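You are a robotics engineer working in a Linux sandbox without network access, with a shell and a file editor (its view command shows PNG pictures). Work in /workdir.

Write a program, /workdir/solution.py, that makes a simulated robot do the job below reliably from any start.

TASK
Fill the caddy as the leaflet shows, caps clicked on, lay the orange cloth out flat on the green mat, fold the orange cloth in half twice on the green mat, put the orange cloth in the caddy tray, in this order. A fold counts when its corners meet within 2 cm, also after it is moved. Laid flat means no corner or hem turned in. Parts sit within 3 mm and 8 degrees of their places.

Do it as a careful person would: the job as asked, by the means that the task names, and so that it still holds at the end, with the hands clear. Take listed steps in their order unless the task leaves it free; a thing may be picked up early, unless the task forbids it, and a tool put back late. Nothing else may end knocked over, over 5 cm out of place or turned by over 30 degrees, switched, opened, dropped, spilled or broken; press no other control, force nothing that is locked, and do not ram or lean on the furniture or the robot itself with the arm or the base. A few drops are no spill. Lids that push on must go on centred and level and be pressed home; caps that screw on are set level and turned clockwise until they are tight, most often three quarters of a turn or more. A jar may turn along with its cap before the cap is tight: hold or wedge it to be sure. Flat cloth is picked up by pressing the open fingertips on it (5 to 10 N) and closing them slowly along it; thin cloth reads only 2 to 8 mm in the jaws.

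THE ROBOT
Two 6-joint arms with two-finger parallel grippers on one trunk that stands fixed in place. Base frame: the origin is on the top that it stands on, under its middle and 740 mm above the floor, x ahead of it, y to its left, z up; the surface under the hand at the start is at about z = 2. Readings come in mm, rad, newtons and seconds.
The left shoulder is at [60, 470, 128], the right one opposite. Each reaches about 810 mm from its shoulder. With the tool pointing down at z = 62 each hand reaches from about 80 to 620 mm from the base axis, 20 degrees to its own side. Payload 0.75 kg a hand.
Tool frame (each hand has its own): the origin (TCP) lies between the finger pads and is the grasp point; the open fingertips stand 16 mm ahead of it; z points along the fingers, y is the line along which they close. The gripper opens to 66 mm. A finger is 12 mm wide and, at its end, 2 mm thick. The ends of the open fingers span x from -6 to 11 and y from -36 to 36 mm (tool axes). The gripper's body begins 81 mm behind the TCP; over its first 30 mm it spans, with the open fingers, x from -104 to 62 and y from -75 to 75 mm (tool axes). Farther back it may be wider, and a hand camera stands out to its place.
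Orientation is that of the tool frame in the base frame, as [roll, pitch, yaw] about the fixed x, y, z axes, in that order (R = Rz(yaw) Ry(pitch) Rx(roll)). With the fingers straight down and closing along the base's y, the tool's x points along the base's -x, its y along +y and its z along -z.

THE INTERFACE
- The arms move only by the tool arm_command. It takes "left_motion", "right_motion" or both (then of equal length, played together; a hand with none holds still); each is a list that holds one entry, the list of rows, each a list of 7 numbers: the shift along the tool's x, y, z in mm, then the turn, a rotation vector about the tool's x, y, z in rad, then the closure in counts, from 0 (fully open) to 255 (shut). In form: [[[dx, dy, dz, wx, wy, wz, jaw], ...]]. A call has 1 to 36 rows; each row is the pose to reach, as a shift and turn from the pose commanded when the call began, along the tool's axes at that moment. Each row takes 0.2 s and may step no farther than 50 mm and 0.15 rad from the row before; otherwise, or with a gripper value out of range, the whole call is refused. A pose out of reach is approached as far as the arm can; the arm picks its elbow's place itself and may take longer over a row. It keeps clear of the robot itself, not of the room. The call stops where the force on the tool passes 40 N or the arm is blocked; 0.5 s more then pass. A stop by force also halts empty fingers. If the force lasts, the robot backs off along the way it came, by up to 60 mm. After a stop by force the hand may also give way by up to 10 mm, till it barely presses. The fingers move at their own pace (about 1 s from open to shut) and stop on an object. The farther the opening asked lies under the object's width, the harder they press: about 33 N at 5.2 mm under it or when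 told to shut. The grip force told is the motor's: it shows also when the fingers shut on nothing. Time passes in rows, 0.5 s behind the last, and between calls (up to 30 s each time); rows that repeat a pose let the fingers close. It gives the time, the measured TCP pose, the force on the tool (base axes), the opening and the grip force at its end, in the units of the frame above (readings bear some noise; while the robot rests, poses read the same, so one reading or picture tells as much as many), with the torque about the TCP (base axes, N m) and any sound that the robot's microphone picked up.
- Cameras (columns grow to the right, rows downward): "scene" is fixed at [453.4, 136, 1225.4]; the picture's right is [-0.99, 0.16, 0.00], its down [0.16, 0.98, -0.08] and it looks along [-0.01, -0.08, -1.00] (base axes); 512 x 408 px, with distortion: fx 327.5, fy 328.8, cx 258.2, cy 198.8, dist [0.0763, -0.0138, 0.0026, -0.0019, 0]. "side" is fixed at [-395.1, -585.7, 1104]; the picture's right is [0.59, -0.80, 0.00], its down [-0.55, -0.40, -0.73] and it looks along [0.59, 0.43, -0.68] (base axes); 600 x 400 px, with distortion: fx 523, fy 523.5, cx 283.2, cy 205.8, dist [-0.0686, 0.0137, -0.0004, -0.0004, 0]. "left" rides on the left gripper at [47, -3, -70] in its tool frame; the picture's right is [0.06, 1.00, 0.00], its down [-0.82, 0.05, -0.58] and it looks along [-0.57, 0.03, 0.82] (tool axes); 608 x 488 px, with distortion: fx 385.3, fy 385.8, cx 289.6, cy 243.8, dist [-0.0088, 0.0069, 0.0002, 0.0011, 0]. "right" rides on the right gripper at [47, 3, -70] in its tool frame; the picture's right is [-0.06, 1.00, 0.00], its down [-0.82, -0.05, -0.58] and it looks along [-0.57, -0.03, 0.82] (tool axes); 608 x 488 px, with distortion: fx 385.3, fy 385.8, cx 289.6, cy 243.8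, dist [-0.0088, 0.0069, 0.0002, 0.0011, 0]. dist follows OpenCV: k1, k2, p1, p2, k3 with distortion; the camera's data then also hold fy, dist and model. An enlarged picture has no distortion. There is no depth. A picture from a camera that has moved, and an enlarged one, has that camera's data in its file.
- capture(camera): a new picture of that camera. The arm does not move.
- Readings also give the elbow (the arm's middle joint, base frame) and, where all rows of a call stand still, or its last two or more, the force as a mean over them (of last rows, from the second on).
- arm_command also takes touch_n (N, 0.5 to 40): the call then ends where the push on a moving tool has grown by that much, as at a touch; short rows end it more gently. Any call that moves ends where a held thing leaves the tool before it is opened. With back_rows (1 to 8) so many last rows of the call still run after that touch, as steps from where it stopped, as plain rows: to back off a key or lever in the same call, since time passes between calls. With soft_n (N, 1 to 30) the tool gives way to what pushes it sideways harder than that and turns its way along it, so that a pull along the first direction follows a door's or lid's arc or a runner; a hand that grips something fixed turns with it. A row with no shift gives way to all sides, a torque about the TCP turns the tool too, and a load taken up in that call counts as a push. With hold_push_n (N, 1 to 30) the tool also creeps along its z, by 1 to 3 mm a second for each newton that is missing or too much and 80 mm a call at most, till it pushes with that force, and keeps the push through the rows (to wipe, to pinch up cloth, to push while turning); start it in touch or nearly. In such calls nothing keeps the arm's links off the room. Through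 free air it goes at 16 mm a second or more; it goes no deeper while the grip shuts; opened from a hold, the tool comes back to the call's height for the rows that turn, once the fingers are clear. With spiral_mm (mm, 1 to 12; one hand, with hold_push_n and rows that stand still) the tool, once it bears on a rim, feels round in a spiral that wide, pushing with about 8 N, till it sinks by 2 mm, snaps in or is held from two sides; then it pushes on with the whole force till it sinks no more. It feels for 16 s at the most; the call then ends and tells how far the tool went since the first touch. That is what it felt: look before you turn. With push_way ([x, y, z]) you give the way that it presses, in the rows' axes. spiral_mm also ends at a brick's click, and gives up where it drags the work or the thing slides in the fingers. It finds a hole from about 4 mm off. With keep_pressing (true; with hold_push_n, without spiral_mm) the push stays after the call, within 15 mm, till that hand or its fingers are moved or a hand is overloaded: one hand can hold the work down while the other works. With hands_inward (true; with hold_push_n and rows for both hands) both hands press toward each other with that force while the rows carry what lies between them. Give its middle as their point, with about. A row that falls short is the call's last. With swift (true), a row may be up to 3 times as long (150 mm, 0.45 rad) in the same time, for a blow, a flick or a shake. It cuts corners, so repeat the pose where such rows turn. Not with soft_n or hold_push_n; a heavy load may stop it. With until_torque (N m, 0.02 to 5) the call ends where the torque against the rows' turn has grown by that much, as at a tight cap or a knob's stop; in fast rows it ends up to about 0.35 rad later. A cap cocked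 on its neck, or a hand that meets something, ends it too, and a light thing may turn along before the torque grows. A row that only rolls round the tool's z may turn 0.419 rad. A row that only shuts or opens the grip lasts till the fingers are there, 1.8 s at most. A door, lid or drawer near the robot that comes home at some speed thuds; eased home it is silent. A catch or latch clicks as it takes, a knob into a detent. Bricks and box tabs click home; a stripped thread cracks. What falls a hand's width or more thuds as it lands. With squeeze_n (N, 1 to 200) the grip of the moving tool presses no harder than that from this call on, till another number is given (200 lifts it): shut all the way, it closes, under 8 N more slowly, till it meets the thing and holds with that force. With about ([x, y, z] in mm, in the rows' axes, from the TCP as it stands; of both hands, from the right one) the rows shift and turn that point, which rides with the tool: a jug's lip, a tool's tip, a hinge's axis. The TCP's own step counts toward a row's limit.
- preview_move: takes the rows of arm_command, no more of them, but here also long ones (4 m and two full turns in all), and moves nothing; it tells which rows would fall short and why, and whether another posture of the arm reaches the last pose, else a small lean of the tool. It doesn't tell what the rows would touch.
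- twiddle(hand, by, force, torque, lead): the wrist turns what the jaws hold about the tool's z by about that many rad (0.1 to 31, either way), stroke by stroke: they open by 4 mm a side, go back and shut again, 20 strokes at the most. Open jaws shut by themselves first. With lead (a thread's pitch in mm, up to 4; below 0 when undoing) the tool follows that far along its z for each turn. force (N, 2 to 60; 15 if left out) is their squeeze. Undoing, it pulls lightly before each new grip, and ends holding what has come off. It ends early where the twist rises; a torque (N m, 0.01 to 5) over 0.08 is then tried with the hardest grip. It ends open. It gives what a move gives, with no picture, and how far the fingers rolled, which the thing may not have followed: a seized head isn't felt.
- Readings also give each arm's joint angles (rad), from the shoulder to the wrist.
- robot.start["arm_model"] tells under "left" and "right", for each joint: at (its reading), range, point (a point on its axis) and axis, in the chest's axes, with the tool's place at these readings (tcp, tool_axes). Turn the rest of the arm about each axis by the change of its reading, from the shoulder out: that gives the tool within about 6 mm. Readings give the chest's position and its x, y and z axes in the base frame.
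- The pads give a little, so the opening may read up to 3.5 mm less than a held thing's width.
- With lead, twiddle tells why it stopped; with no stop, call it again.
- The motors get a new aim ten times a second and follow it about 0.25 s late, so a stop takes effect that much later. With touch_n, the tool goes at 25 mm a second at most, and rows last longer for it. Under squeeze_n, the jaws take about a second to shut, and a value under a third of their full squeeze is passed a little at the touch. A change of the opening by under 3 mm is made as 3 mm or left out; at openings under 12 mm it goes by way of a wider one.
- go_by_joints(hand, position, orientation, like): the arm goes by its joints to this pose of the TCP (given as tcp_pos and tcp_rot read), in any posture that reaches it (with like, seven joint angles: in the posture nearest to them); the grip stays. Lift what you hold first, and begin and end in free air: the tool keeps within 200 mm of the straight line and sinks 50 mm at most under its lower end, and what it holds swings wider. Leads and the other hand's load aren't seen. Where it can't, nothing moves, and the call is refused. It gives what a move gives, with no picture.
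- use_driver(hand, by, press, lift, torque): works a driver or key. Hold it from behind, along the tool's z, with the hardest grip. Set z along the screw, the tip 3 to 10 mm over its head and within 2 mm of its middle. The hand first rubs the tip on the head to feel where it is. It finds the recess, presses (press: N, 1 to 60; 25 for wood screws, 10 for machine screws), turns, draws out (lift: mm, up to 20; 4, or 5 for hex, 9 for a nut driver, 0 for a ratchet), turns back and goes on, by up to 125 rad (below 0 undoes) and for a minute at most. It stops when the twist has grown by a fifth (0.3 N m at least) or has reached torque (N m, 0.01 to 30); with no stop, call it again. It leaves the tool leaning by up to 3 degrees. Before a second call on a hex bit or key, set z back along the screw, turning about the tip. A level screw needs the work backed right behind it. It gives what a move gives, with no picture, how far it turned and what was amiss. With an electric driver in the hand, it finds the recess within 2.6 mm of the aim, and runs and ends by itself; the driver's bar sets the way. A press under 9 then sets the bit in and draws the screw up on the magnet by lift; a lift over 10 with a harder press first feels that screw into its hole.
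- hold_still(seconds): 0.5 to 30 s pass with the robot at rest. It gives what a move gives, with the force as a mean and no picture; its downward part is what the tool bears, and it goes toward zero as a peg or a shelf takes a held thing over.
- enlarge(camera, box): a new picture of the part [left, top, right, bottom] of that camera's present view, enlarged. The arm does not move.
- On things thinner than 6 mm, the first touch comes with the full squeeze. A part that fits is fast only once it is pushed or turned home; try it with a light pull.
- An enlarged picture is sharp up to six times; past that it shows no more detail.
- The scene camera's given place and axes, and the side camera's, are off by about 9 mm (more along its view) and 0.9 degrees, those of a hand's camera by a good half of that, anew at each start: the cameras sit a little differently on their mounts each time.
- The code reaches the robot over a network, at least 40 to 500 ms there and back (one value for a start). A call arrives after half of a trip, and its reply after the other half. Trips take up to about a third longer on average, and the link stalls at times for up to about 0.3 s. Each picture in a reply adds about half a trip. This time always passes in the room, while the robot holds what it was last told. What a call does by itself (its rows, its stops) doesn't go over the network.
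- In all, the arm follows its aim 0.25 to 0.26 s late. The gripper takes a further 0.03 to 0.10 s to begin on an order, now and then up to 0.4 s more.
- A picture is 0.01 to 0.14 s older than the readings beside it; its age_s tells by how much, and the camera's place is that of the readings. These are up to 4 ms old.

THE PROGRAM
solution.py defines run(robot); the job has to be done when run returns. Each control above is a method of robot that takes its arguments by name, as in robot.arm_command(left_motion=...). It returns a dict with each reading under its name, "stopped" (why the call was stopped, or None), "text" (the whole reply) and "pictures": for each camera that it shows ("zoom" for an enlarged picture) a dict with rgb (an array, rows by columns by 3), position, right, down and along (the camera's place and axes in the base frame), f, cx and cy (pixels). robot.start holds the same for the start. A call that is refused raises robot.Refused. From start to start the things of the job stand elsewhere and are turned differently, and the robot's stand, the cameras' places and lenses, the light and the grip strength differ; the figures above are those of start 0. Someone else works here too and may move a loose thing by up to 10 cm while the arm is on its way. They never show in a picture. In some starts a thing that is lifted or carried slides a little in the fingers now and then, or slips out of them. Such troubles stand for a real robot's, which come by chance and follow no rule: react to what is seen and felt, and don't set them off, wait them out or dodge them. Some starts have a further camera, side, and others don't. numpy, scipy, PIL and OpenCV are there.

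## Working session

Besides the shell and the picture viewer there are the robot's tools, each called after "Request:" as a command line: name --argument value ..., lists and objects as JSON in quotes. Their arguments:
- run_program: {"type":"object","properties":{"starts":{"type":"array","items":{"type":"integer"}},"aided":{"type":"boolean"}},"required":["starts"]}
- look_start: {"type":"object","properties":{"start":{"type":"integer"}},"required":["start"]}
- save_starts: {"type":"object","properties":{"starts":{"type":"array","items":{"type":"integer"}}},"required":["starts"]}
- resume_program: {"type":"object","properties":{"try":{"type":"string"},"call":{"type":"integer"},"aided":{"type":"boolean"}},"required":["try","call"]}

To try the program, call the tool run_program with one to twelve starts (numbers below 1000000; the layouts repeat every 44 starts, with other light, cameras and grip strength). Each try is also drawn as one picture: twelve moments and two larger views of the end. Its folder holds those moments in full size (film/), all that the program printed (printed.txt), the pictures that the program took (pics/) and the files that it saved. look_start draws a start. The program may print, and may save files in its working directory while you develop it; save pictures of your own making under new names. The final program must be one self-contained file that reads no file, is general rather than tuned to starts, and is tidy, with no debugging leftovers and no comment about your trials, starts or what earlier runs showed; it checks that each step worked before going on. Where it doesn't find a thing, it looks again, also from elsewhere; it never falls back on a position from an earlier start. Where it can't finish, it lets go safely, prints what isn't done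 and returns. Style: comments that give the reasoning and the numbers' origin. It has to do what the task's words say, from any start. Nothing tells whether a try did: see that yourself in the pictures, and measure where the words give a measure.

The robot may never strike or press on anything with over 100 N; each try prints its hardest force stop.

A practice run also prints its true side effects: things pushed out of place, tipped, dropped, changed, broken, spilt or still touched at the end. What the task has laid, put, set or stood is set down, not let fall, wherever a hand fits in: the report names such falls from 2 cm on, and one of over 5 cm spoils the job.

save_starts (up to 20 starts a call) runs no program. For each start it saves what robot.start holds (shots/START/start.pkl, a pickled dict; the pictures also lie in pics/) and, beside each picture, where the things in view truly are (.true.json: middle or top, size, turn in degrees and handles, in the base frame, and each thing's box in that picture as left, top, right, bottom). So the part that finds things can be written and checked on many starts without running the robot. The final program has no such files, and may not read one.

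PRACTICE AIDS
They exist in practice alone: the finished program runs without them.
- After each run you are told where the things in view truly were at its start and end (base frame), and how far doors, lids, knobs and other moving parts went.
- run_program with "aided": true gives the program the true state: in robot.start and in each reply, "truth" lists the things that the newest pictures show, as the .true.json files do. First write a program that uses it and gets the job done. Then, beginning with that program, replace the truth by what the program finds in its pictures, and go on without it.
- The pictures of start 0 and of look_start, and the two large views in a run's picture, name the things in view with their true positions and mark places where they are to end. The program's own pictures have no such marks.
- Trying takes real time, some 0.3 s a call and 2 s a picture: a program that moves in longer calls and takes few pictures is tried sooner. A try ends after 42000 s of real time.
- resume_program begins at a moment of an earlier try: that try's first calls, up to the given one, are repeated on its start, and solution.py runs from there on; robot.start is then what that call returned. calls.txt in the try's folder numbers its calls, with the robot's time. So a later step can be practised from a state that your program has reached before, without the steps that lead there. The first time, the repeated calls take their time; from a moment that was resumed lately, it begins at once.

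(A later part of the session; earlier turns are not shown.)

```bash
cd /workdir && cat pc.py | head -30; python3 kl.py 065 80,83,92,94,78,72 "lifted|before|slid|clamped|over|open|stroke |off|box|beyond|down|pinched|in |out " | cut -c1-215 | tail -130 | awk 'NR<=130' | head -130
```

```text
# pc.py COLS W run:start:call,call... : the program's own pictures by log index -> v/a.png
import sys,glob,pickle,cv2,numpy as np
cols,W=int(sys.argv[1]),int(sys.argv[2]); ims=[]
for a in sys.argv[3:]:
    r,s,cs=a.split(':'); d=f'runs/{r}_start{s}'; log=pickle.load(open(d+'/log.pkl','rb'))
    caps=[i+1 for i,l in enumerate(log) if l['call'] in('capture','enlarge')]
    fs=[f for f in sorted(glob.glob(d+'/pics/*.png'),key=lambda f:int(f.split('/')[-1].split('_')[0])) if not f.split('/')[-1].startswith('000')]
    for c in cs.split(','):
        k=max(i for i,n in enumerate(caps) if n<=int(c)); im=cv2.imread(fs[k]); im=cv2.resize(im,(W,int(W*.8)),interpolation=cv2.INTER_AREA)
        cv2.putText(im,f'{s}:{caps[k]}',(4,16),0,.5,(255,255,255),1); ims.append(im)
while len(ims)%cols: ims.append(ims[0]*0)
cv2.imwrite('v/a.png',np.vstack([np.hstack(ims[i:i+cols]) for i in range(0,len(ims),cols)]))
  #285 box [282. 146.] fill 0.967 hidden 34 [1.9, 65.9] [[220,-160,6],[494,-156,4],[494,-151,3],[217,-160,3]] 0.5226.0
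  #287 lifted [[495.0, -13.0], [495.0, -155.0], [220.0, -151.0]] [246,-54,,68] [,278,-196,,302] [1.9, 65.9] [[220,-153,4],[495,-156,4],[494,-151,3],[217,-150,3]] 0.4778.0
  #291 before [248,-56,,73] [229,-91,,37] [1.9, 65.9] [[220,-152,4],[495,-156,4],[494,-151,3],[217,-148,3]] 0.4683.0
  #293 slid [249,-56,,74] [275,-91,,35] [1.9, 65.9] [[224,-151,5],[495,-156,4],[494,-151,3],[224,-142,3]] 0.4683.0
  #296 slid [249,-56,,74] [,275,-123,,,35] [1.9, 65.9] [[233,-163,14],[495,-156,4],[494,-151,3],[244,-144,3]] 0.4684.0
  #298 clamped [249,-56,,74] [,256,-124,,,23] [1.9, 1.9] [[231,-166,30],[492,-156,4],[492,-151,3],[250,-144,9]] 0.4684.0
  #306 over [[480.0, -30.0], [456.0, -127.0]] [476,-44,,19] [,455,-126,,,16] [1.9, 1.9] [[452,-148,52],[491,-155,4],[491,-151,3],[441,-146,15]] 0.2552.0
  #308 open [484,-33,,20] [,473,-128,,,19] [21.9, 35.9] [[487,-155,28],[493,-154,4],[491,-151,3],[457,-149,31]] 0.2631.0
  #310 stroke [484,,-8,,27] [,510,-144,,,24] [21.9, 35.9] [[497,-159,5],[493,-154,4],[491,-151,3],[494,-163,10]] 0.2719.0
  #312 off [483,,,7,,91] [,512,-143,,109] [21.9, 35.9] [[497,-159,4],[493,-154,4],[491,-151,3],[488,-162,22]] 0.2723.0
  #317 box [141. 144.] fill 0.940 hidden 0 [65.9, 65.9] [[497,-159,4],[493,-154,4],[491,-151,3],[488,-162,22]] 0.2723.0
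  #317 beyond [ 7. -7.] [65.9, 65.9] [[497,-159,4],[493,-154,4],[491,-151,3],[488,-162,22]] 0.2723.0
  #326 down [377,-87,,14] [,295,-397,,264] [38.1, 65.9] [[497,-159,4],[493,-154,4],[491,-151,3],[488,-162,22]] 0.2723.0
  #328 pinched [396,-92,,10] [,295,-397,,264] [3.2, 65.9] [[510,-156,4],[506,-153,4],[503,-150,3],[502,-157,20]] 0.2424.0
  #333 in [297,341,,14] [,295,-398,,263] [3.0, 65.9] [[276,206,9],[272,205,6],[272,207,5],[278,216,24]] 0.2439.0
  #336 off [297,341,147] [,295,-398,,263] [30.0, 65.9] [[276,206,9],[272,205,6],[272,206,5],[277,215,23]] 0.2625.0
  #342 box [146. 135.] fill 0.963 hidden 0 [65.9, 65.9] [[276,206,9],[272,205,6],[272,206,5],[277,215,23]] 0.2625.0
  #342 out 98 [65.9, 65.9] [[276,206,9],[272,205,6],[272,206,5],[277,215,23]] 0.2625.0 DONE
92 
  #136 square 0.192 sides [ 45. 180.  53. 169.] flaws [0.7 1.  7.  3.8] off [ -68. -336.] [65.5, 66.0] [[270,-416,1],[359,-465,1],[301,-464,33],[284,-298,1]] 0.2152.0
  #162 open [44.9, 44.6] [[307,-176,3],[454,-203,3],[396,37,3],[295,47,19]] 0.5529.0
  #168 square 0.541 sides [124. 273. 144. 226.] flaws [1.9 1.1 3.8 4.7] off [13. -8.] [66.0, 66.0] [[307,-176,3],[452,-205,3],[396,37,3],[295,47,19]] 0.5527.0
  #195 open [1.7, 43.9] [[269,-122,3],[455,-224,3],[329,-121,3],[409,80,16]] 0.5229.0
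  #224 open [42.7, 44.2] [[180,-194,1],[437,-198,3],[435,72,3],[192,48,4]] 0.8618.0
  #233 square 0.858 sides [235. 263. 254. 258.] flaws [0.5 1.8 0.9 3.8] off [-44.  -8.] [65.5, 66.0] [[179,-190,1],[435,-197,3],[437,72,3],[189,46,3]] 0.8720.0
  #247 square 0.958 sides [253. 274. 271. 258.] flaws [0.5 1.9 1.  3.8] off [ 3. -3.] [66.0, 66.0] [[229,-191,3],[498,-196,3],[495,82,3],[228,59,14]] 0.9714.0
  #269 square 0.894 sides [255. 270. 265. 247.] flaws [0.4 1.7 0.8 1.3] off [-1. -1.] [66.0, 65.5] [[227,-178,3],[494,-189,3],[477,84,3],[220,72,13]] 0.9113.0
  #283 square 0.955 sides [266. 270. 266. 260.] flaws [0.4 1.4 1.2 1.5] off [9. 3.] [66.0, 65.8] [[234,-181,3],[504,-193,3],[505,81,3],[234,82,15]] 0.9715.0
  #301 square 0.959 sides [269. 268. 266. 269.] flaws [0.4 1.6 0.7 1.3] off [-2.  6.] [66.0, 65.8] [[226,-187,3],[494,-188,3],[494,86,3],[221,86,13]] 0.9613.0
  #317 square 0.971 sides [270. 272. 272. 262.] flaws [0.4 0.8 1.  1.5] off [3. 3.] [66.0, 65.5] [[226,-186,3],[499,-195,3],[501,83,3],[228,83,13]] 0.9813.0 The cloth has to be laid out again: the pinch did not gath
  #347 square 0.906 sides [270. 249. 267. 245.] flaws [0.3 1.3 0.2 1.6] off [5. 3.] [66.0, 66.0] [[229,-178,3],[500,-181,3],[503,74,3],[230,71,13]] 0.9116.0
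  #363 square 0.973 sides [272. 261. 273. 266.] flaws [0.4 1.5 0.9 1.4] off [-2.  4.] [66.0, 65.5] [[222,-189,3],[497,-186,3],[497,80,3],[223,85,13]] 1.013.0
  #378 square 0.981 sides [270. 273. 271. 266.] flaws [0.4 0.9 1.3 1.3] off [3. 2.] [65.5, 65.5] [[226,-191,3],[500,-193,3],[499,83,3],[225,79,13]] 0.9813.0
  #393 square 0.981 sides [272. 268. 272. 269.] flaws [0.4 0.9 0.6 1.3] off [-1.  3.] [66.0, 65.5] [[223,-191,3],[497,-191,3],[496,82,3],[222,84,14]] 1.014.0
  #417 box [280. 145.] fill 0.967 hidden 32 [1.9, 66.0] [[224,-159,3],[497,-160,5],[499,-159,5],[222,-155,3]] 0.4922.0
  #419 lifted [[501.0, -19.0], [500.0, -158.0], [226.0, -148.0]] [255,-54,,70] [,284,-198,,304] [1.9, 66.0] [[224,-150,3],[497,-160,5],[499,-159,5],[222,-142,3]] 0.4580.0
  #425 before [256,-55,,73] [240,-91,,37] [1.9, 66.0] [[225,-148,3],[497,-160,5],[499,-159,5],[223,-140,3]] 0.4584.0
  #430 slid [256,-56,,75] [284,-91,,35] [1.9, 66.0] [[233,-147,3],[497,-160,5],[499,-159,5],[232,-129,3]] 0.4485.0
  #435 slid [258,-56,,76] [,282,-120,,,36] [1.9, 66.0] [[240,-160,15],[497,-160,5],[499,-159,5],[242,-155,16]] 0.4486.0
  #437 clamped [258,-56,,76] [,264,-118,,,21] [1.9, 1.9] [[237,-167,32],[496,-160,5],[499,-159,5],[236,-155,34]] 0.4586.0
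  #445 over [[486.0, -36.0], [459.0, -129.0]] [482,-48,,17] [,461,-130,,,12] [1.9, 1.9] [[458,-156,49],[496,-160,5],[497,-159,5],[457,-164,44]] 0.2549.0
  #447 open [490,-39,,18] [,473,-132,,,18] [21.8, 35.8] [[489,-169,33],[497,-160,3],[498,-159,3],[486,-169,33]] 0.2634.0
  #449 stroke [488,-14,,22] [,511,-148,,,19] [21.8, 35.8] [[502,-172,4],[498,-161,4],[497,-159,3],[496,-172,13]] 0.2720.0
  #451 off [491,,,0,,89] [,512,-148,,108] [21.8, 35.8] [[502,-172,4],[498,-161,4],[497,-159,3],[496,-172,13]] 0.2720.0
  #456 box [138. 147.] fill 0.942 hidden 0 [66.0, 65.8] [[502,-172,4],[498,-161,4],[497,-159,3],[496,-172,13]] 0.2720.0
  #456 beyond [  8. -11.] [66.0, 65.8] [[502,-172,4],[498,-161,4],[497,-159,3],[496,-172,13]] 0.2720.0
  #466 down [381,-88,,14] [,296,-395,,266] [37.9, 65.8] [[502,-172,4],[498,-161,4],[497,-159,3],[496,-172,13]] 0.2720.0
  #468 pinched [405,-90,,,8] [,296,-395,,266] [8.6, 65.8] [[504,-172,5],[499,-161,4],[498,-159,3],[497,-172,12]] 0.2421.0
  #473 in [302,337,,15] [,296,-396,,265] [3.1, 65.8] [[245,209,10],[251,209,6],[251,210,5],[239,228,17]] 0.2633.0
  #476 off [304,337,148] [,296,-396,,265] [30.2, 65.8] [[245,209,10],[251,209,6],[251,210,5],[239,228,16]] 0.2621.0
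  #482 box [149. 138.] fill 0.942 hidden 0 [66.0, 65.8] [[245,209,10],[251,209,6],[251,210,5],[239,228,16]] 0.2621.0
  #482 out 79 [66.0, 65.8] [[245,209,10],[251,209,6],[251,210,5],[239,228,16]] 0.2621.0 DONE
94 
  #70 square 0.168 sides [175.  36. 137.  81.] flaws [3.1 2.2 1.1 0.9] off [   8. -341.] [66.0, 66.0] [[341,-414,1],[415,-467,11],[366,-462,15],[368,-325,19]] 0.1974.0
  #95 setback a move was stopped: stopped in row 1 (right hand): the held thing left the tool; the commanded pose is now the measured one [1.8, 0.0] [[175,16,90],[161,60,297],[215,8,55],[131,70,1]] 0.17317.0
  #110 square 0.333 sides [204. 193. 179.  68.] flaws [5.9 2.  6.4 0.6] off [-71.  42.] [65.8, 66.0] [[368,-39,3],[342,84,3],[355,-109,3],[206,10,1]] 0.3757.0
  #139 open [2.1, 43.7] [[304,-122,9],[444,75,20],[314,-72,3],[438,-280,1]] 0.4142.0
  #172 open [42.8, 44.6] [[188,-187,1],[199,62,1],[424,90,7],[447,-185,7]] 0.8416.0
  #181 square 0.831 sides [214. 271. 266. 261.] flaws [0.4 0.7 1.5 4.4] off [-43.   2.] [65.8, 66.0] [[179,-180,2],[201,63,1],[424,90,7],[446,-185,7]] 0.8423.0
  #197 square 0.960 sides [272. 270. 268. 261.] flaws [0.5 0.6 0.6 0.7] off [0. 3.] [66.0, 65.5] [[226,-185,4],[226,78,3],[500,80,6],[495,-195,5]] 0.9612.0
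  #215 square 0.973 sides [273. 268. 273. 274.] flaws [0.4 0.6 1.  0.6] off [-4.  2.] [65.8, 66.0] [[219,-189,5],[223,88,3],[497,79,6],[493,-195,5]] 0.9810.0
  #240 box [284. 143.] fill 0.967 hidden 48 [2.3, 65.5] [[225,-156,8],[226,-155,7],[501,-148,3],[500,-150,6]] 0.521.0
  #243 lifted [[503.0, -7.0], [502.0, -148.0], [227.0, -146.0]] [253,-49,,69] [,283,-198,,303] [2.3, 65.5] [[225,-149,6],[225,-145,6],[501,-148,3],[500,-150,6]] 0.4680.0
  #248 before [254,-50,,72] [237,-85,,37] [2.3, 65.5] [[225,-147,6],[225,-143,6],[501,-148,3],[500,-150,6]] 0.4582.0
  #252 slid [254,-50,,74] [285,-85,,36] [2.3, 65.5] [[242,-155,3],[229,-135,3],[501,-148,3],[500,-150,6]] 0.4583.0
  #256 slid [255,-50,,74] [,283,-118,,,35] [2.3, 65.5] [[237,-161,20],[246,-147,7],[501,-148,3],[500,-150,6]] 0.4584.0
  #258 clamped [256,-50,,75] [,261,-113,,,21] [2.3, 1.8] [[235,-166,31],[246,-138,15],[498,-148,3],[497,-150,6]] 0.4584.0
  #266 over [[489.0, -25.0], [463.0, -119.0]] [482,-40,,19] [,464,-119,,,11] [3.0, 1.8] [[462,-155,47],[451,-142,18],[498,-148,3],[499,-149,7]] 0.2447.0
  #268 open [494,-27,,18] [,479,-120,,,19] [22.1, 35.4] [[501,-159,20],[483,-153,30],[498,-148,3],[498,-149,7]] 0.2630.0
  #270 stroke [494,,-2,,19] [,516,-138,,,24] [22.1, 35.4] [[505,-161,3],[502,-157,10],[498,-148,3],[499,-149,4]] 0.2717.0
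  #272 off [492,,12,,84] [,515,-138,,110] [22.1, 35.4] [[505,-161,3],[498,-155,18],[498,-148,3],[499,-149,4]] 0.2719.0
  #277 box [142. 150.] fill 0.923 hidden 0 [66.0, 65.5] [[505,-161,3],[498,-155,18],[498,-148,3],[499,-149,4]] 0.2719.0
  #277 beyond [  9. -11.] [66.0, 65.5] [[505,-161,3],[498,-155,18],[498,-148,3],[499,-149,4]] 0.2719.0
  #288 down [381,-81,,13] [,295,-399,,267] [38.2, 65.5] [[505,-161,3],[498,-155,18],[498,-148,3],[499,-149,4]] 0.2719.0
  #290 pinched [406,-85,,12] [,295,-399,,267] [3.0, 65.5] [[504,-162,3],[497,-155,18],[498,-148,3],[499,-149,4]] 0.2325.0
  #295 in [302,333,,14] [,294,-399,,266] [3.0, 65.5] [[264,197,7],[275,210,20],[266,198,5],[267,198,6]] 0.2437.0
  #298 off [301,336,141] [,294,-399,,266] [29.9, 65.5] [[264,197,7],[275,208,19],[265,198,5],[267,197,6]] 0.2621.0
  #304 box [146. 137.] fill 0.948 hidden 0 [66.0, 65.5] [[264,197,7],[275,208,19],[265,198,5],[267,197,6]] 0.2621.0
  #304 out 86 [66.0, 65.5] [[264,197,7],[275,208,19],[265,198,5],[267,197,6]] 0.2621.0 DONE
78 
  #120 square 0.193 sides [158.  45. 153.  93.] flaws [4.4 0.8 7.2 2.3] off [ -51. -358.] [65.6, 65.9] [[275,-437,2],[366,-491,1],[305,-479,41],[287,-300,42]] 0.2256.0
  #147 open [1.6, 44.3] [[245,-121,3],[431,-292,1],[270,-126,3],[398,62,13]] 0.4938.0
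  #178 open [43.7, 44.3] [[169,-183,1],[431,-219,3],[455,53,3],[186,94,2]] 0.977.0
  #187 square 0.944 sides [270. 267. 259. 269.] flaws [0.3 1.2 1.  1.5] off [-45.  -8.] [65.9, 65.9] [[167,-178,1],[428,-217,3],[456,54,3],[185,92,2]] 0.968.0
  #203 square 0.964 sides [273. 272. 265. 265.] flaws [0.4 0.8 0.8 0.8] off [-1. -1.] [65.9, 65.6] [[223,-188,3],[492,-195,3],[487,81,3],[210,81,3]] 0.978.0
  #221 square 0.978 sides [274. 271. 272. 273.] flaws [0.7 0.9 0.5 0.9] off [-8. -1.] [65.9, 65.9] [[209,-191,3],[484,-196,3],[484,79,3],[208,86,3]] 0.997.0
  #246 box [280. 144.] fill 0.972 hidden 21 [2.2, 65.9] [[219,-158,4],[493,-157,4],[493,-156,3],[215,-159,3]] 0.523.0
  #248 lifted [[492.0, -18.0], [494.0, -155.0], [215.0, -149.0]] [245,-51,,67] [,277,-202,,299] [2.2, 65.9] [[218,-151,5],[493,-157,4],[492,-156,3],[214,-151,3]] 0.4577.0
  #254 before [247,-52,,70] [227,-88,,36] [2.2, 65.9] [[218,-150,4],[493,-157,4],[492,-156,3],[214,-149,3]] 0.4580.0
  #258 slid [248,-52,,71] [273,-90,,36] [2.2, 65.9] [[224,-147,3],[493,-157,4],[492,-156,3],[222,-136,3]] 0.4481.0
  #260 slid [248,-52,,71] [,270,-121,,,35] [2.2, 65.9] [[226,-160,21],[493,-157,4],[492,-156,3],[226,-160,20]] 0.4582.0
  #262 clamped [248,-52,,71] [,250,-122,,,21] [2.2, 1.9] [[228,-167,33],[490,-157,4],[490,-155,3],[224,-162,32]] 0.4682.0
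  #270 over [[477.0, -36.0], [455.0, -128.0]] [472,-42,,12] [,456,-128,,,12] [2.7, 1.9] [[458,-152,46],[490,-157,4],[489,-155,3],[453,-159,45]] 0.2446.0
  #272 open [480,-38,,19] [,469,-133,,,13] [21.6, 35.6] [[487,-160,26],[490,-156,4],[489,-155,3],[486,-164,27]] 0.2528.0
  #274 stroke [480,-16,,24] [,505,-150,,,20] [21.6, 35.6] [[495,-163,3],[490,-157,4],[489,-155,3],[492,-167,7]] 0.2621.0
  #276 off [478,,,1,,86] [,504,-151,,105] [21.6, 35.6] [[495,-163,3],[490,-157,4],[489,-155,3],[492,-167,7]] 0.2621.0
  #281 box [137. 147.] fill 0.946 hidden 0 [65.9, 65.6] [[495,-163,3],[490,-157,4],[489,-155,3],[492,-167,7]] 0.2621.0
  #281 beyond [  6. -10.] [65.9, 65.6] [[495,-163,3],[490,-157,4],[489,-155,3],[492,-167,7]] 0.2621.0
  #291 down [371,-89,,14] [,298,-397,,262] [37.8, 65.6] [[495,-163,3],[490,-157,4],[489,-155,3],[492,-167,7]] 0.2621.0
  #293 pinched [388,-92,,,6] [,298,-397,,262] [3.2, 65.6] [[504,-163,3],[498,-157,4],[496,-155,3],[501,-167,8]] 0.2621.0
  #298 in [298,333,,15] [,298,-397,,262] [3.0, 65.6] [[268,199,6],[271,199,6],[270,201,5],[265,200,9]] 0.2534.0
  #301 off [300,334,146] [,297,-398,,263] [30.0, 65.6] [[268,199,6],[271,199,6],[270,200,5],[265,200,10]] 0.2621.0
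  #307 box [149. 135.] fill 0.950 hidden 0 [65.9, 65.6] [[268,199,6],[271,199,6],[270,200,5],[265,200,10]] 0.2621.0
  #307 out 96 [65.9, 65.6] [[268,199,6],[271,199,6],[270,200,5],[265,200,10]] 0.2621.0 DONE
72 
  #137 square 0.164 sides [ 77. 161.  56. 134.] flaws [1.4 6.  4.  1.7] off [   2. -356.] [65.5, 66.1] [[305,-440,1],[389,-496,1],[320,-477,28],[364,-360,1]] 0.1958.0
  #163 open [1.6, 43.9] [[254,-125,9],[437,-252,2],[285,-139,3],[408,63,11]] 0.4936.0
  #193 open [43.4, 43.9] [[177,-191,1],[431,-187,3],[455,67,3],[179,87,2]] 0.9712.0
  #202 square 0.946 sides [270. 263. 250. 273.] flaws [0.4 5.4 0.4 1.1] off [-40.  -4.] [66.1, 65.7] [[175,-187,1],[429,-186,3],[454,68,3],[181,88,1]] 0.9611.0
  #218 square 0.965 sides [273. 253. 276. 268.] flaws [0.3 3.6 0.3 0.8] off [ 1. -7.] [65.9, 66.1] [[224,-203,3],[487,-179,3],[481,80,3],[206,68,3]] 0.978.0
  #236 square 0.967 sides [272. 264. 270. 272.] flaws [0.2 1.2 0.7 0.5] off [-37.   1.] [65.9, 66.1] [[179,-189,1],[450,-189,3],[454,79,3],[179,86,1]] 0.979.0
  #252 square 0.979 sides [273. 270. 272. 270.] flaws [0.4 0.8 0.6 0.3] off [-5. -3.] [65.9, 65.7] [[211,-195,3],[485,-195,3],[484,79,3],[208,79,3]] 0.998.0
  #276 box [282. 146.] fill 0.955 hidden 45 [1.6, 65.7] [[213,-155,3],[485,-160,4],[487,-163,3],[210,-154,3]] 0.523.0
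  #280 lifted [[490.0, -23.0], [487.0, -163.0], [212.0, -137.0]] [248,-50,,72] [,273,-201,,305] [1.6, 65.7] [[213,-140,4],[485,-161,4],[487,-163,3],[210,-138,3]] 0.4682.0
  #286 before [248,-49,,72] [225,-83,,37] [1.6, 65.7] [[213,-139,4],[485,-161,4],[487,-163,3],[211,-137,3]] 0.4582.0
  #290 slid [249,-49,,73] [272,-86,,35] [1.6, 65.7] [[220,-129,3],[485,-161,4],[487,-163,3],[221,-122,4]] 0.4483.0
  #295 slid [248,-49,,74] [,269,-111,,,37] [1.6, 65.7] [[229,-154,13],[485,-161,4],[487,-163,3],[229,-149,13]] 0.4483.0
  #297 clamped [248,-49,,74] [,251,-108,,,21] [1.6, 2.2] [[217,-154,32],[483,-161,4],[484,-164,3],[233,-134,13]] 0.4583.0
  #305 over [[474.0, -39.0], [448.0, -127.0]] [470,-50,,19] [,447,-127,,,10] [1.6, 2.2] [[443,-152,50],[480,-163,4],[480,-165,3],[430,-149,22]] 0.2450.0
  #307 open [477,-45,,23] [,459,-132,,,19] [21.8, 36.2] [[476,-161,33],[480,-163,4],[480,-165,3],[437,-153,33]] 0.2533.0
  #309 stroke [477,-17,,21] [,500,-150,,,22] [21.8, 36.2] [[487,-168,3],[481,-163,4],[480,-165,3],[478,-172,8]] 0.2618.0
  #311 off [478,,-5,,92] [,501,-152,,112] [21.8, 36.2] [[487,-168,3],[481,-163,4],[480,-165,3],[478,-172,8]] 0.2618.0
  #316 box [137. 143.] fill 0.943 hidden 0 [66.1, 66.1] [[487,-168,3],[481,-163,4],[480,-165,3],[478,-172,8]] 0.2618.0
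  #316 beyond [ 2. -7.] [66.1, 66.1] [[487,-168,3],[481,-163,4],[480,-165,3],[478,-172,8]] 0.2618.0
  #327 down [372,-87,,14] [,295,-400,,262] [38.0, 66.1] [[487,-168,3],[481,-163,4],[480,-165,3],[478,-172,8]] 0.2618.0
  #329 pinched [386,-94,,,7] [,295,-400,,262] [8.1, 66.1] [[496,-169,3],[489,-164,3],[488,-166,3],[484,-173,9]] 0.2519.0
  #334 in [295,339,,15] [,295,-400,,262] [3.4, 66.1] [[258,205,6],[259,206,5],[258,206,5],[253,218,12]] 0.2533.0
  #337 off [299,341,149] [,295,-400,,262] [30.4, 66.1] [[258,205,6],[259,206,5],[258,207,5],[253,218,13]] 0.2620.0
  #343 box [146. 138.] fill 0.956 hidden 0 [66.1, 66.1] [[258,205,6],[259,206,5],[258,207,5],[253,218,13]] 0.2620.0
  #343 out 88 [66.1, 66.1] [[258,205,6],[259,206,5],[258,207,5],[253,218,13]] 0.2620.0 DONE
```

```bash
cd /workdir && python3 kl.py 065 80,69,86,90 "lifted|before|slid|clamped|over |stroke |\|off|box|beyond|pinched|\|in |out " | grep -v square | cut -c1-215 | head -70; python3 pc.py 4 400 065:83:298,305,308,310,312,315,317,342 065:92:437,444,447,449,451,454,456,482
```

```text
80  The cloth has to be laid out again: a move was stopped: stopped in row 3 (left hand): the 
  #264 box [281. 145.] fill 0.952 hidden 57 [1.9, 65.6] [[208,-155,3],[480,-151,12],[488,-158,3],[211,-153,3]] 0.4925.0
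  #266 lifted [[489.0, -31.0], [488.0, -159.0], [210.0, -142.0]] [249,-49,,69] [,270,-197,,301] [1.9, 65.6] [[209,-144,3],[479,-151,12],[487,-158,3],[212,-140,3]] 0.4579.0
  #272 before [251,-49,,73] [222,-82,,37] [1.9, 65.6] [[210,-142,3],[479,-151,12],[487,-158,3],[212,-138,3]] 0.4483.0
  #277 slid [252,-49,,74] [269,-84,,35] [1.9, 65.6] [[215,-144,3],[479,-151,12],[487,-158,3],[216,-132,3]] 0.4484.0
  #281 slid [252,-49,,74] [,266,-114,,,38] [1.9, 65.6] [[217,-155,22],[479,-151,12],[487,-158,3],[236,-139,4]] 0.4484.0
  #283 clamped [252,-49,,74] [,253,-114,,,22] [1.9, 1.9] [[218,-160,36],[479,-152,12],[487,-158,3],[241,-141,15]] 0.4485.0
  #291 over [[474.0, -48.0], [443.0, -128.0]] [474,-50,,23] [,443,-128,,,13] [1.9, 1.9] [[445,-152,56],[478,-153,13],[482,-159,3],[431,-155,23]] 0.2356.0
  #295 stroke [477,-33,,29] [,499,-149,,,22] [22.1, 35.8] [[490,-163,5],[481,-157,5],[482,-159,3],[481,-166,13]] 0.2425.0
  #302 box [135. 141.] fill 0.924 hidden 0 [65.9, 65.9] [[489,-162,8],[480,-157,7],[482,-159,3],[474,-165,22]] 0.2425.0
  #302 beyond [ 2. -8.] [65.9, 65.9] [[489,-162,8],[480,-157,7],[482,-159,3],[474,-165,22]] 0.2425.0
  #315 pinched [391,-88,,,8] [,296,-399,,266] [9.6, 65.9] [[502,-166,8],[493,-161,7],[493,-163,3],[484,-169,21]] 0.2524.0
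  #329 box [147. 138.] fill 0.927 hidden 0 [65.9, 65.9] [[257,194,12],[260,199,10],[258,197,5],[247,219,21]] 0.2638.0
  #329 out 81 [65.9, 65.9] [[257,194,12],[260,199,10],[258,197,5],[247,219,21]] 0.2638.0 DONE
69  The cloth has to be laid out again: the pinch did not gather the cloth evenly.
  #381 box [283. 146.] fill 0.964 hidden 37 [1.8, 65.8] [[215,-158,7],[218,-158,7],[493,-161,6],[492,-158,3]] 0.5123.0
  #384 lifted [[497.0, -20.0], [496.0, -162.0], [215.0, -145.0]] [249,-50,,68] [,276,-199,,305] [1.8, 65.8] [[214,-147,3],[219,-148,4],[493,-162,6],[491,-158,3]] 0.4679.0
  #390 before [251,-51,,73] [227,-85,,37] [1.8, 65.8] [[215,-144,3],[220,-146,4],[493,-162,6],[491,-158,3]] 0.4683.0
  #395 slid [251,-52,,75] [274,-86,,36] [1.8, 65.8] [[218,-140,3],[223,-146,4],[493,-162,6],[491,-158,3]] 0.4585.0
  #397 slid [251,-52,,75] [,271,-116,,,34] [1.8, 65.8] [[231,-140,3],[224,-155,17],[493,-162,6],[491,-158,3]] 0.4586.0
  #399 clamped [251,-52,,75] [,250,-116,,,21] [1.8, 1.8] [[235,-147,9],[222,-162,31],[487,-162,6],[487,-158,3]] 0.4586.0
  #407 over [[482.0, -37.0], [459.0, -133.0]] [476,-53,,20] [,458,-130,,,15] [1.8, 1.8] [[442,-162,23],[461,-169,48],[488,-160,7],[485,-159,3]] 0.2548.0
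  #411 stroke [493,-10,,21] [,510,-149,,,23] [21.8, 35.8] [[490,-175,9],[491,-176,3],[488,-161,4],[485,-159,3]] 0.2720.0
  #418 box [138. 150.] fill 0.934 hidden 0 [65.9, 65.8] [[486,-173,22],[491,-176,3],[488,-161,4],[485,-159,3]] 0.2723.0
  #418 beyond [  3. -12.] [65.9, 65.8] [[486,-173,22],[491,-176,3],[488,-161,4],[485,-159,3]] 0.2723.0
  #430 pinched [389,-94,,,7] [,296,-400,,262] [2.7, 65.8] [[494,-175,21],[499,-178,3],[496,-163,4],[493,-161,3]] 0.2523.0
  #446 box [151. 139.] fill 0.938 hidden 0 [65.9, 65.8] [[252,210,23],[250,204,5],[262,204,6],[261,205,5]] 0.2725.0
  #446 setback the layers of the cloth have slid on each other [65.9, 65.8] [[252,210,23],[250,204,5],[262,204,6],[261,205,5]] 0.2725.0 The cloth has to be laid out again: the layers of the cloth have slid on each o
  #473 setback the cloth lay out of the right hand's reach [1.8, 65.8] [[262,220,116],[245,205,5],[265,207,6],[264,209,5]] 0.23116.0 NOTDONE 1
86  The cloth has to be laid out again: the pinch did not gather the cloth evenly.
  #309 box [282. 146.] fill 0.963 hidden 37 [1.6, 65.6] [[499,-156,5],[501,-150,5],[225,-157,4],[223,-157,5]] 0.4923.0
  #311 lifted [[503.0, -13.0], [504.0, -157.0], [227.0, -145.0]] [256,-51,,69] [,281,-195,,301] [1.6, 65.6] [[499,-156,5],[500,-150,5],[226,-147,5],[225,-145,5]] 0.4579.0
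  #316 before [257,-52,,73] [236,-84,,36] [1.6, 65.6] [[499,-156,5],[500,-150,5],[226,-145,5],[226,-144,6]] 0.4583.0
  #318 slid [258,-52,,74] [283,-85,,38] [1.6, 65.6] [[499,-156,5],[500,-150,5],[228,-140,6],[234,-144,4]] 0.4484.0
  #320 slid [258,-52,,75] [,281,-113,,,36] [1.6, 65.6] [[499,-156,5],[500,-150,5],[238,-156,15],[243,-158,11]] 0.4484.0
  #322 clamped [258,-52,,75] [,261,-115,,,22] [1.6, 1.6] [[497,-157,5],[499,-150,5],[233,-161,31],[237,-164,34]] 0.4585.0
  #330 over [[488.0, -30.0], [466.0, -126.0]] [485,-45,,21] [,465,-125,,,12] [2.0, 1.6] [[497,-157,7],[498,-150,5],[462,-162,48],[468,-154,51]] 0.2551.0
  #334 stroke [494,-11,,28] [,517,-145,,,20] [22.0, 35.6] [[497,-156,4],[498,-151,4],[500,-168,3],[508,-161,3]] 0.2720.0
  #341 box [142. 147.] fill 0.922 hidden 0 [66.0, 65.6] [[497,-156,4],[498,-151,4],[500,-168,3],[508,-161,3]] 0.2720.0
  #341 beyond [ 5. -9.] [66.0, 65.6] [[497,-156,4],[498,-151,4],[500,-168,3],[508,-161,3]] 0.2720.0
  #353 pinched [400,-89,,,7] [,295,-398,,264] [3.2, 65.6] [[508,-156,4],[508,-152,4],[510,-168,3],[518,-162,3]] 0.2521.0
  #367 box [149. 136.] fill 0.958 hidden 0 [66.0, 65.6] [[271,206,6],[273,206,5],[262,211,7],[268,204,7]] 0.2717.0
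  #367 out 92 [66.0, 65.6] [[271,206,6],[273,206,5],[262,211,7],[268,204,7]] 0.2717.0 DONE
90  The cloth has to be laid out again: a move was stopped: stopped in row 3 (left hand): the 
  #277 box [281. 145.] fill 0.959 hidden 37 [1.7, 66.0] [[210,-157,4],[487,-157,6],[486,-155,5],[209,-155,3]] 0.523.0
  #279 lifted [[490.0, -17.0], [487.0, -158.0], [212.0, -145.0]] [239,-50,,67] [,273,-198,,305] [1.7, 66.0] [[211,-147,3],[486,-157,6],[485,-155,5],[209,-142,3]] 0.4678.0
  #283 before [241,-52,,72] [223,-86,,35] [1.7, 66.0] [[211,-145,3],[486,-157,6],[485,-155,5],[210,-140,3]] 0.4682.0
  #285 slid [243,-51,,72] [267,-86,,37] [1.7, 66.0] [[216,-143,3],[486,-157,6],[485,-155,5],[219,-129,5]] 0.4583.0
  #287 slid [243,-52,,74] [,266,-116,,,36] [1.7, 66.0] [[231,-158,7],[486,-157,6],[485,-155,5],[233,-153,3]] 0.4583.0
  #289 clamped [243,-52,,74] [,246,-115,,,24] [1.7, 2.0] [[226,-151,18],[480,-157,6],[479,-155,5],[229,-150,16]] 0.4284.0
  #297 over [[475.0, -34.0], [450.0, -125.0]] [470,-46,,20] [,452,-123,,,17] [2.0, 2.4] [[440,-160,33],[480,-156,8],[478,-155,4],[438,-156,30]] 0.2434.0
  #301 stroke [487,-10,,30] [,503,-147,,,20] [22.1, 36.0] [[503,-167,3],[480,-157,4],[478,-155,3],[504,-167,3]] 0.2825.0
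  #308 box [147. 145.] fill 0.914 hidden 0 [65.6, 66.0] [[500,-165,4],[480,-157,4],[478,-155,3],[500,-168,8]] 0.2725.0
  #308 beyond [ 17. -11.] [65.6, 66.0] [[500,-165,4],[480,-157,4],[478,-155,3],[500,-168,8]] 0.2725.0 The cloth has to be laid out again: the corners of the second fold do not meet. NOTDONE 1
```

View /workdir/v/a.png

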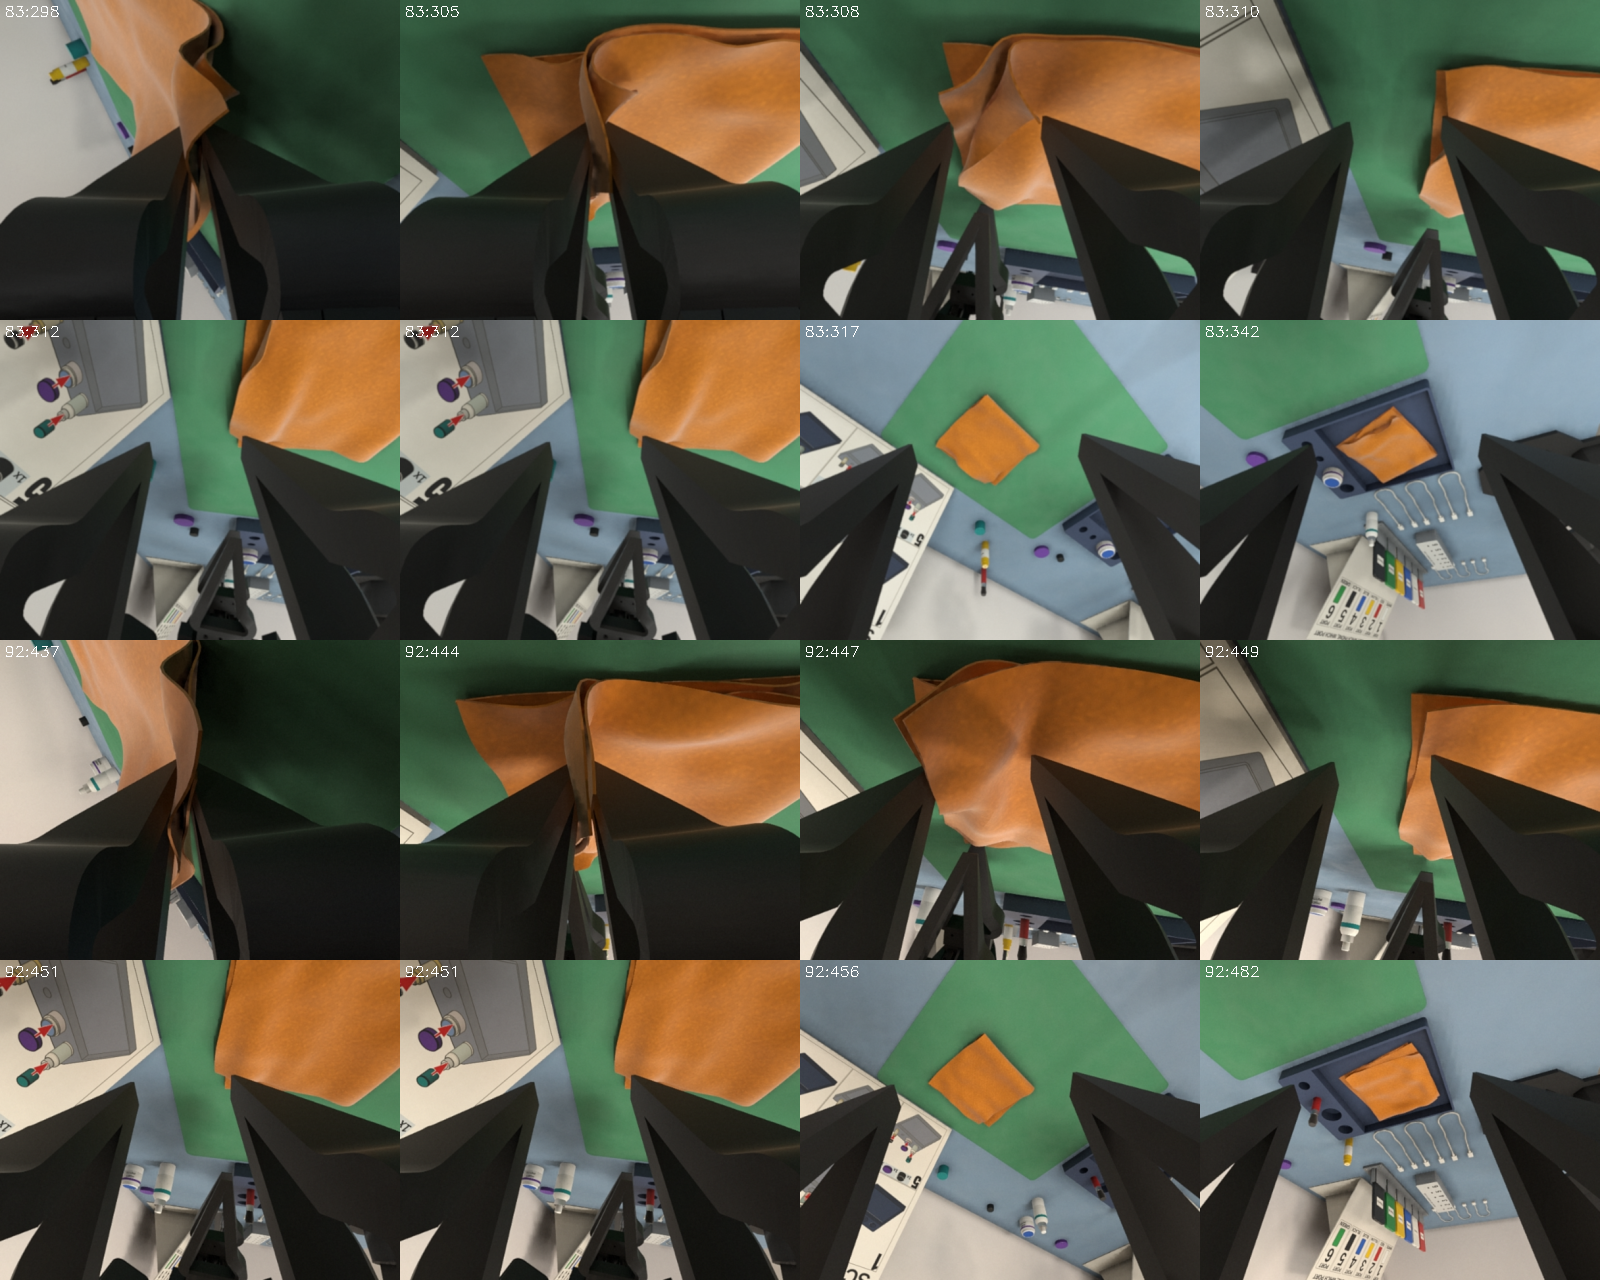

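```bash
cd /workdir; cat x41.py; for s in 94 83 80 92 72; do grep -E "\|(box|lifted|flat)" runs/065_start$s/out.txt | cut -c1-60 | head -3; done; head -12 runs/065_start80/out.txt | tail -3 | cut -c1-200; grep -n "found None" -A8 runs/065_start80/out.txt | cut -c1-160 | head -14; grep -n "finger(" g_fold_v8.py src_v10/g_fold.py src_v12/g_fold.py | cut -c1-200
```

```text
def job(rig):
    F=Folding(rig); arm=rig.right; L=rig.left; rig.robot.quiet=True
    def T(): return tw(rig.robot.truth['orange cloth']['own_corners'])
    def cured(tag):
        rig.picture(arm); C=T(); d=np.array([length(C[1]-C[k]).round() for k in (0,2,3)]); print(tag,'w',round(time.time()-rig.robot.t0),C[1],d); return d[2]>382
    C=T(); print('start',C[1]); out=unit(C[1]-C[3])
    def spot(a,tip): return tip,F.hand_at(a,tip,yaw_along(out,a.heading(tip)),True)[1]
    pin=spot(L,at_height(C[1]-230*out,3)); s=spot(arm,at_height(C[1]-8*out,3))
    F.hover({L:F.eased(L,pin[0]+80*Z,pin[1]),arm:F.eased(arm,s[0]+80*Z,s[1])})
    F.touch({L:pin},0,8); rig.stay({L:L.jaw},rows=6,keep_pressing=True,hold_push_n=26,push_way=(L.aim[1].T@L.sinking_way()).tolist()); print("pin",tip_of(L),pin[0],L.force)
    for force in (5,10,18):
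        s=spot(arm,at_height(T()[1]-8*out,3))
        F.touch({arm:s},0,force)
        print('touch',force,'finger-T',(tip_of(arm)-T()[1])@out,tip_of(arm),T()[1],arm.force,L.force)
        F.slide({arm:((30+force*.7)*out,arm.jaw)},force)
        print('wiped',(tip_of(arm)-T()[1])@out,tip_of(arm),T()[1],arm.force,tip_of(L))
        F.lift([arm],30)
        if cured('lifted'): return
def run(robot): resume_run(robot,job,'055_start35',140)
K #215 t=318 w=2014 |flat | [65.8, 66.0] |[[219, -189, 5], [
K #240 t=369 w=2341 |box [284. 143.] fill 0.967 hidden 48 | 
K #243 t=372 w=2365 |lifted [[503.0, -7.0], [502.0, -148.0],
K #260 t=366 w=2465 |flat | [65.9, 65.6] |[[210, -195, 5], [
K #285 t=411 w=2750 |box [282. 146.] fill 0.967 hidden 34 | 
K #287 t=414 w=2772 |lifted [[495.0, -13.0], [495.0, -155.0]
K #164 t=248 w=1476 |flat | [65.9, 65.6] |[[206, -180, 3], [
K #240 t=364 w=1960 |flat | [65.9, 65.6] |[[206, -183, 3], [
K #264 t=413 w=2299 |box [281. 145.] fill 0.952 hidden 57 | 
K #317 t=471 w=2681 |flat | [66.0, 65.5] |[[226, -186, 3], [
K #393 t=589 w=3177 |flat | [66.0, 65.5] |[[223, -191, 3], [
K #417 t=638 w=3524 |box [280. 145.] fill 0.967 hidden 32 | 
K #252 t=453 w=2322 |flat | [65.9, 65.7] |[[211, -195, 3], [
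K #276 t=507 w=2659 |box [282. 146.] fill 0.955 hidden 45 | 
K #280 t=512 w=2705 |lifted [[490.0, -23.0], [487.0, -163.0]
  #26 sight right n=74 share=1.00 tip moved [ 0.3  1.5 -0.5] rot 0.45
  #28 sight right n=181 share=0.99 tip moved [-1.5  0.   0.3] rot 0.40
  #30 sight right n=100 share=0.99 tip moved [0.1 0.9 0. ] rot 0.19
17:#39 t=54.4 found None [('spr', 1.4), ('put', 2.0), ('swa', 1.4), ('tea', 2.1), ('pur', 1.3), ('bla', 1.5), ('bru', 1.0)]
18-Traceback (most recent call last):
19-  File "solution.py", line 3001, in run
20-    B.pick(part); p=arm.pose; pose=(p[0]-35*Z,turn(level(arm.heading(p[0])+(0,np.pi)[h//4%2])*0.6)@p[1])
21-    ~~~~~~^^^^^^
22-  File "solution.py", line 1529, in pick
23-    raise Trouble("the hand cannot get at the " + part.name)
24-<run_path>.Trouble: the hand cannot get at the putty pot
25-
g_fold_v8.py:127:        def finger(depth, aside, z):
g_fold_v8.py:130:        rig.swing({right: finger(-35, -50, 70)}, jaws={right: 0})
g_fold_v8.py:131:        rig.move({right: [finger(-25, 10, 25), finger(-8, 58, 10)]}, speed=110)
g_fold_v8.py:136:        for path in ([finger(20, 58, 8)], [finger(20, 54, 15), finger(20, 30, 16)]):
src_v10/g_fold.py:127:        def finger(depth, aside, z):
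src_v10/g_fold.py:130:        rig.swing({right: finger(-35, -50, 70)}, jaws={right: 0})
src_v10/g_fold.py:131:        rig.move({right: [finger(-25, 10, 25), finger(-8, 58, 10)]}, speed=110)
src_v10/g_fold.py:136:        for path in ([finger(20, 58, 8)], [finger(20, 54, 15), finger(20, 30, 16)]):
src_v12/g_fold.py:125:        def finger(depth, aside, z):
src_v12/g_fold.py:128:        rig.swing({right: finger(-35, -50, 70)}, jaws={right: 0})
src_v12/g_fold.py:130:            rig.move({right: [finger(-25, 10, 25), finger(-8, 58, 9)]}, speed=110)
src_v12/g_fold.py:134:            for pose in (finger(depth, 58, 7), finger(depth, 30, 7)):
src_v12/g_fold.py:143:            self.shift_and_grip({right: (finger(depth, 30, 14), 0)})
src_v12/g_fold.py:144:            rig.move({right: [finger(-25, 30, 14)]}, speed=60, free=False)
```

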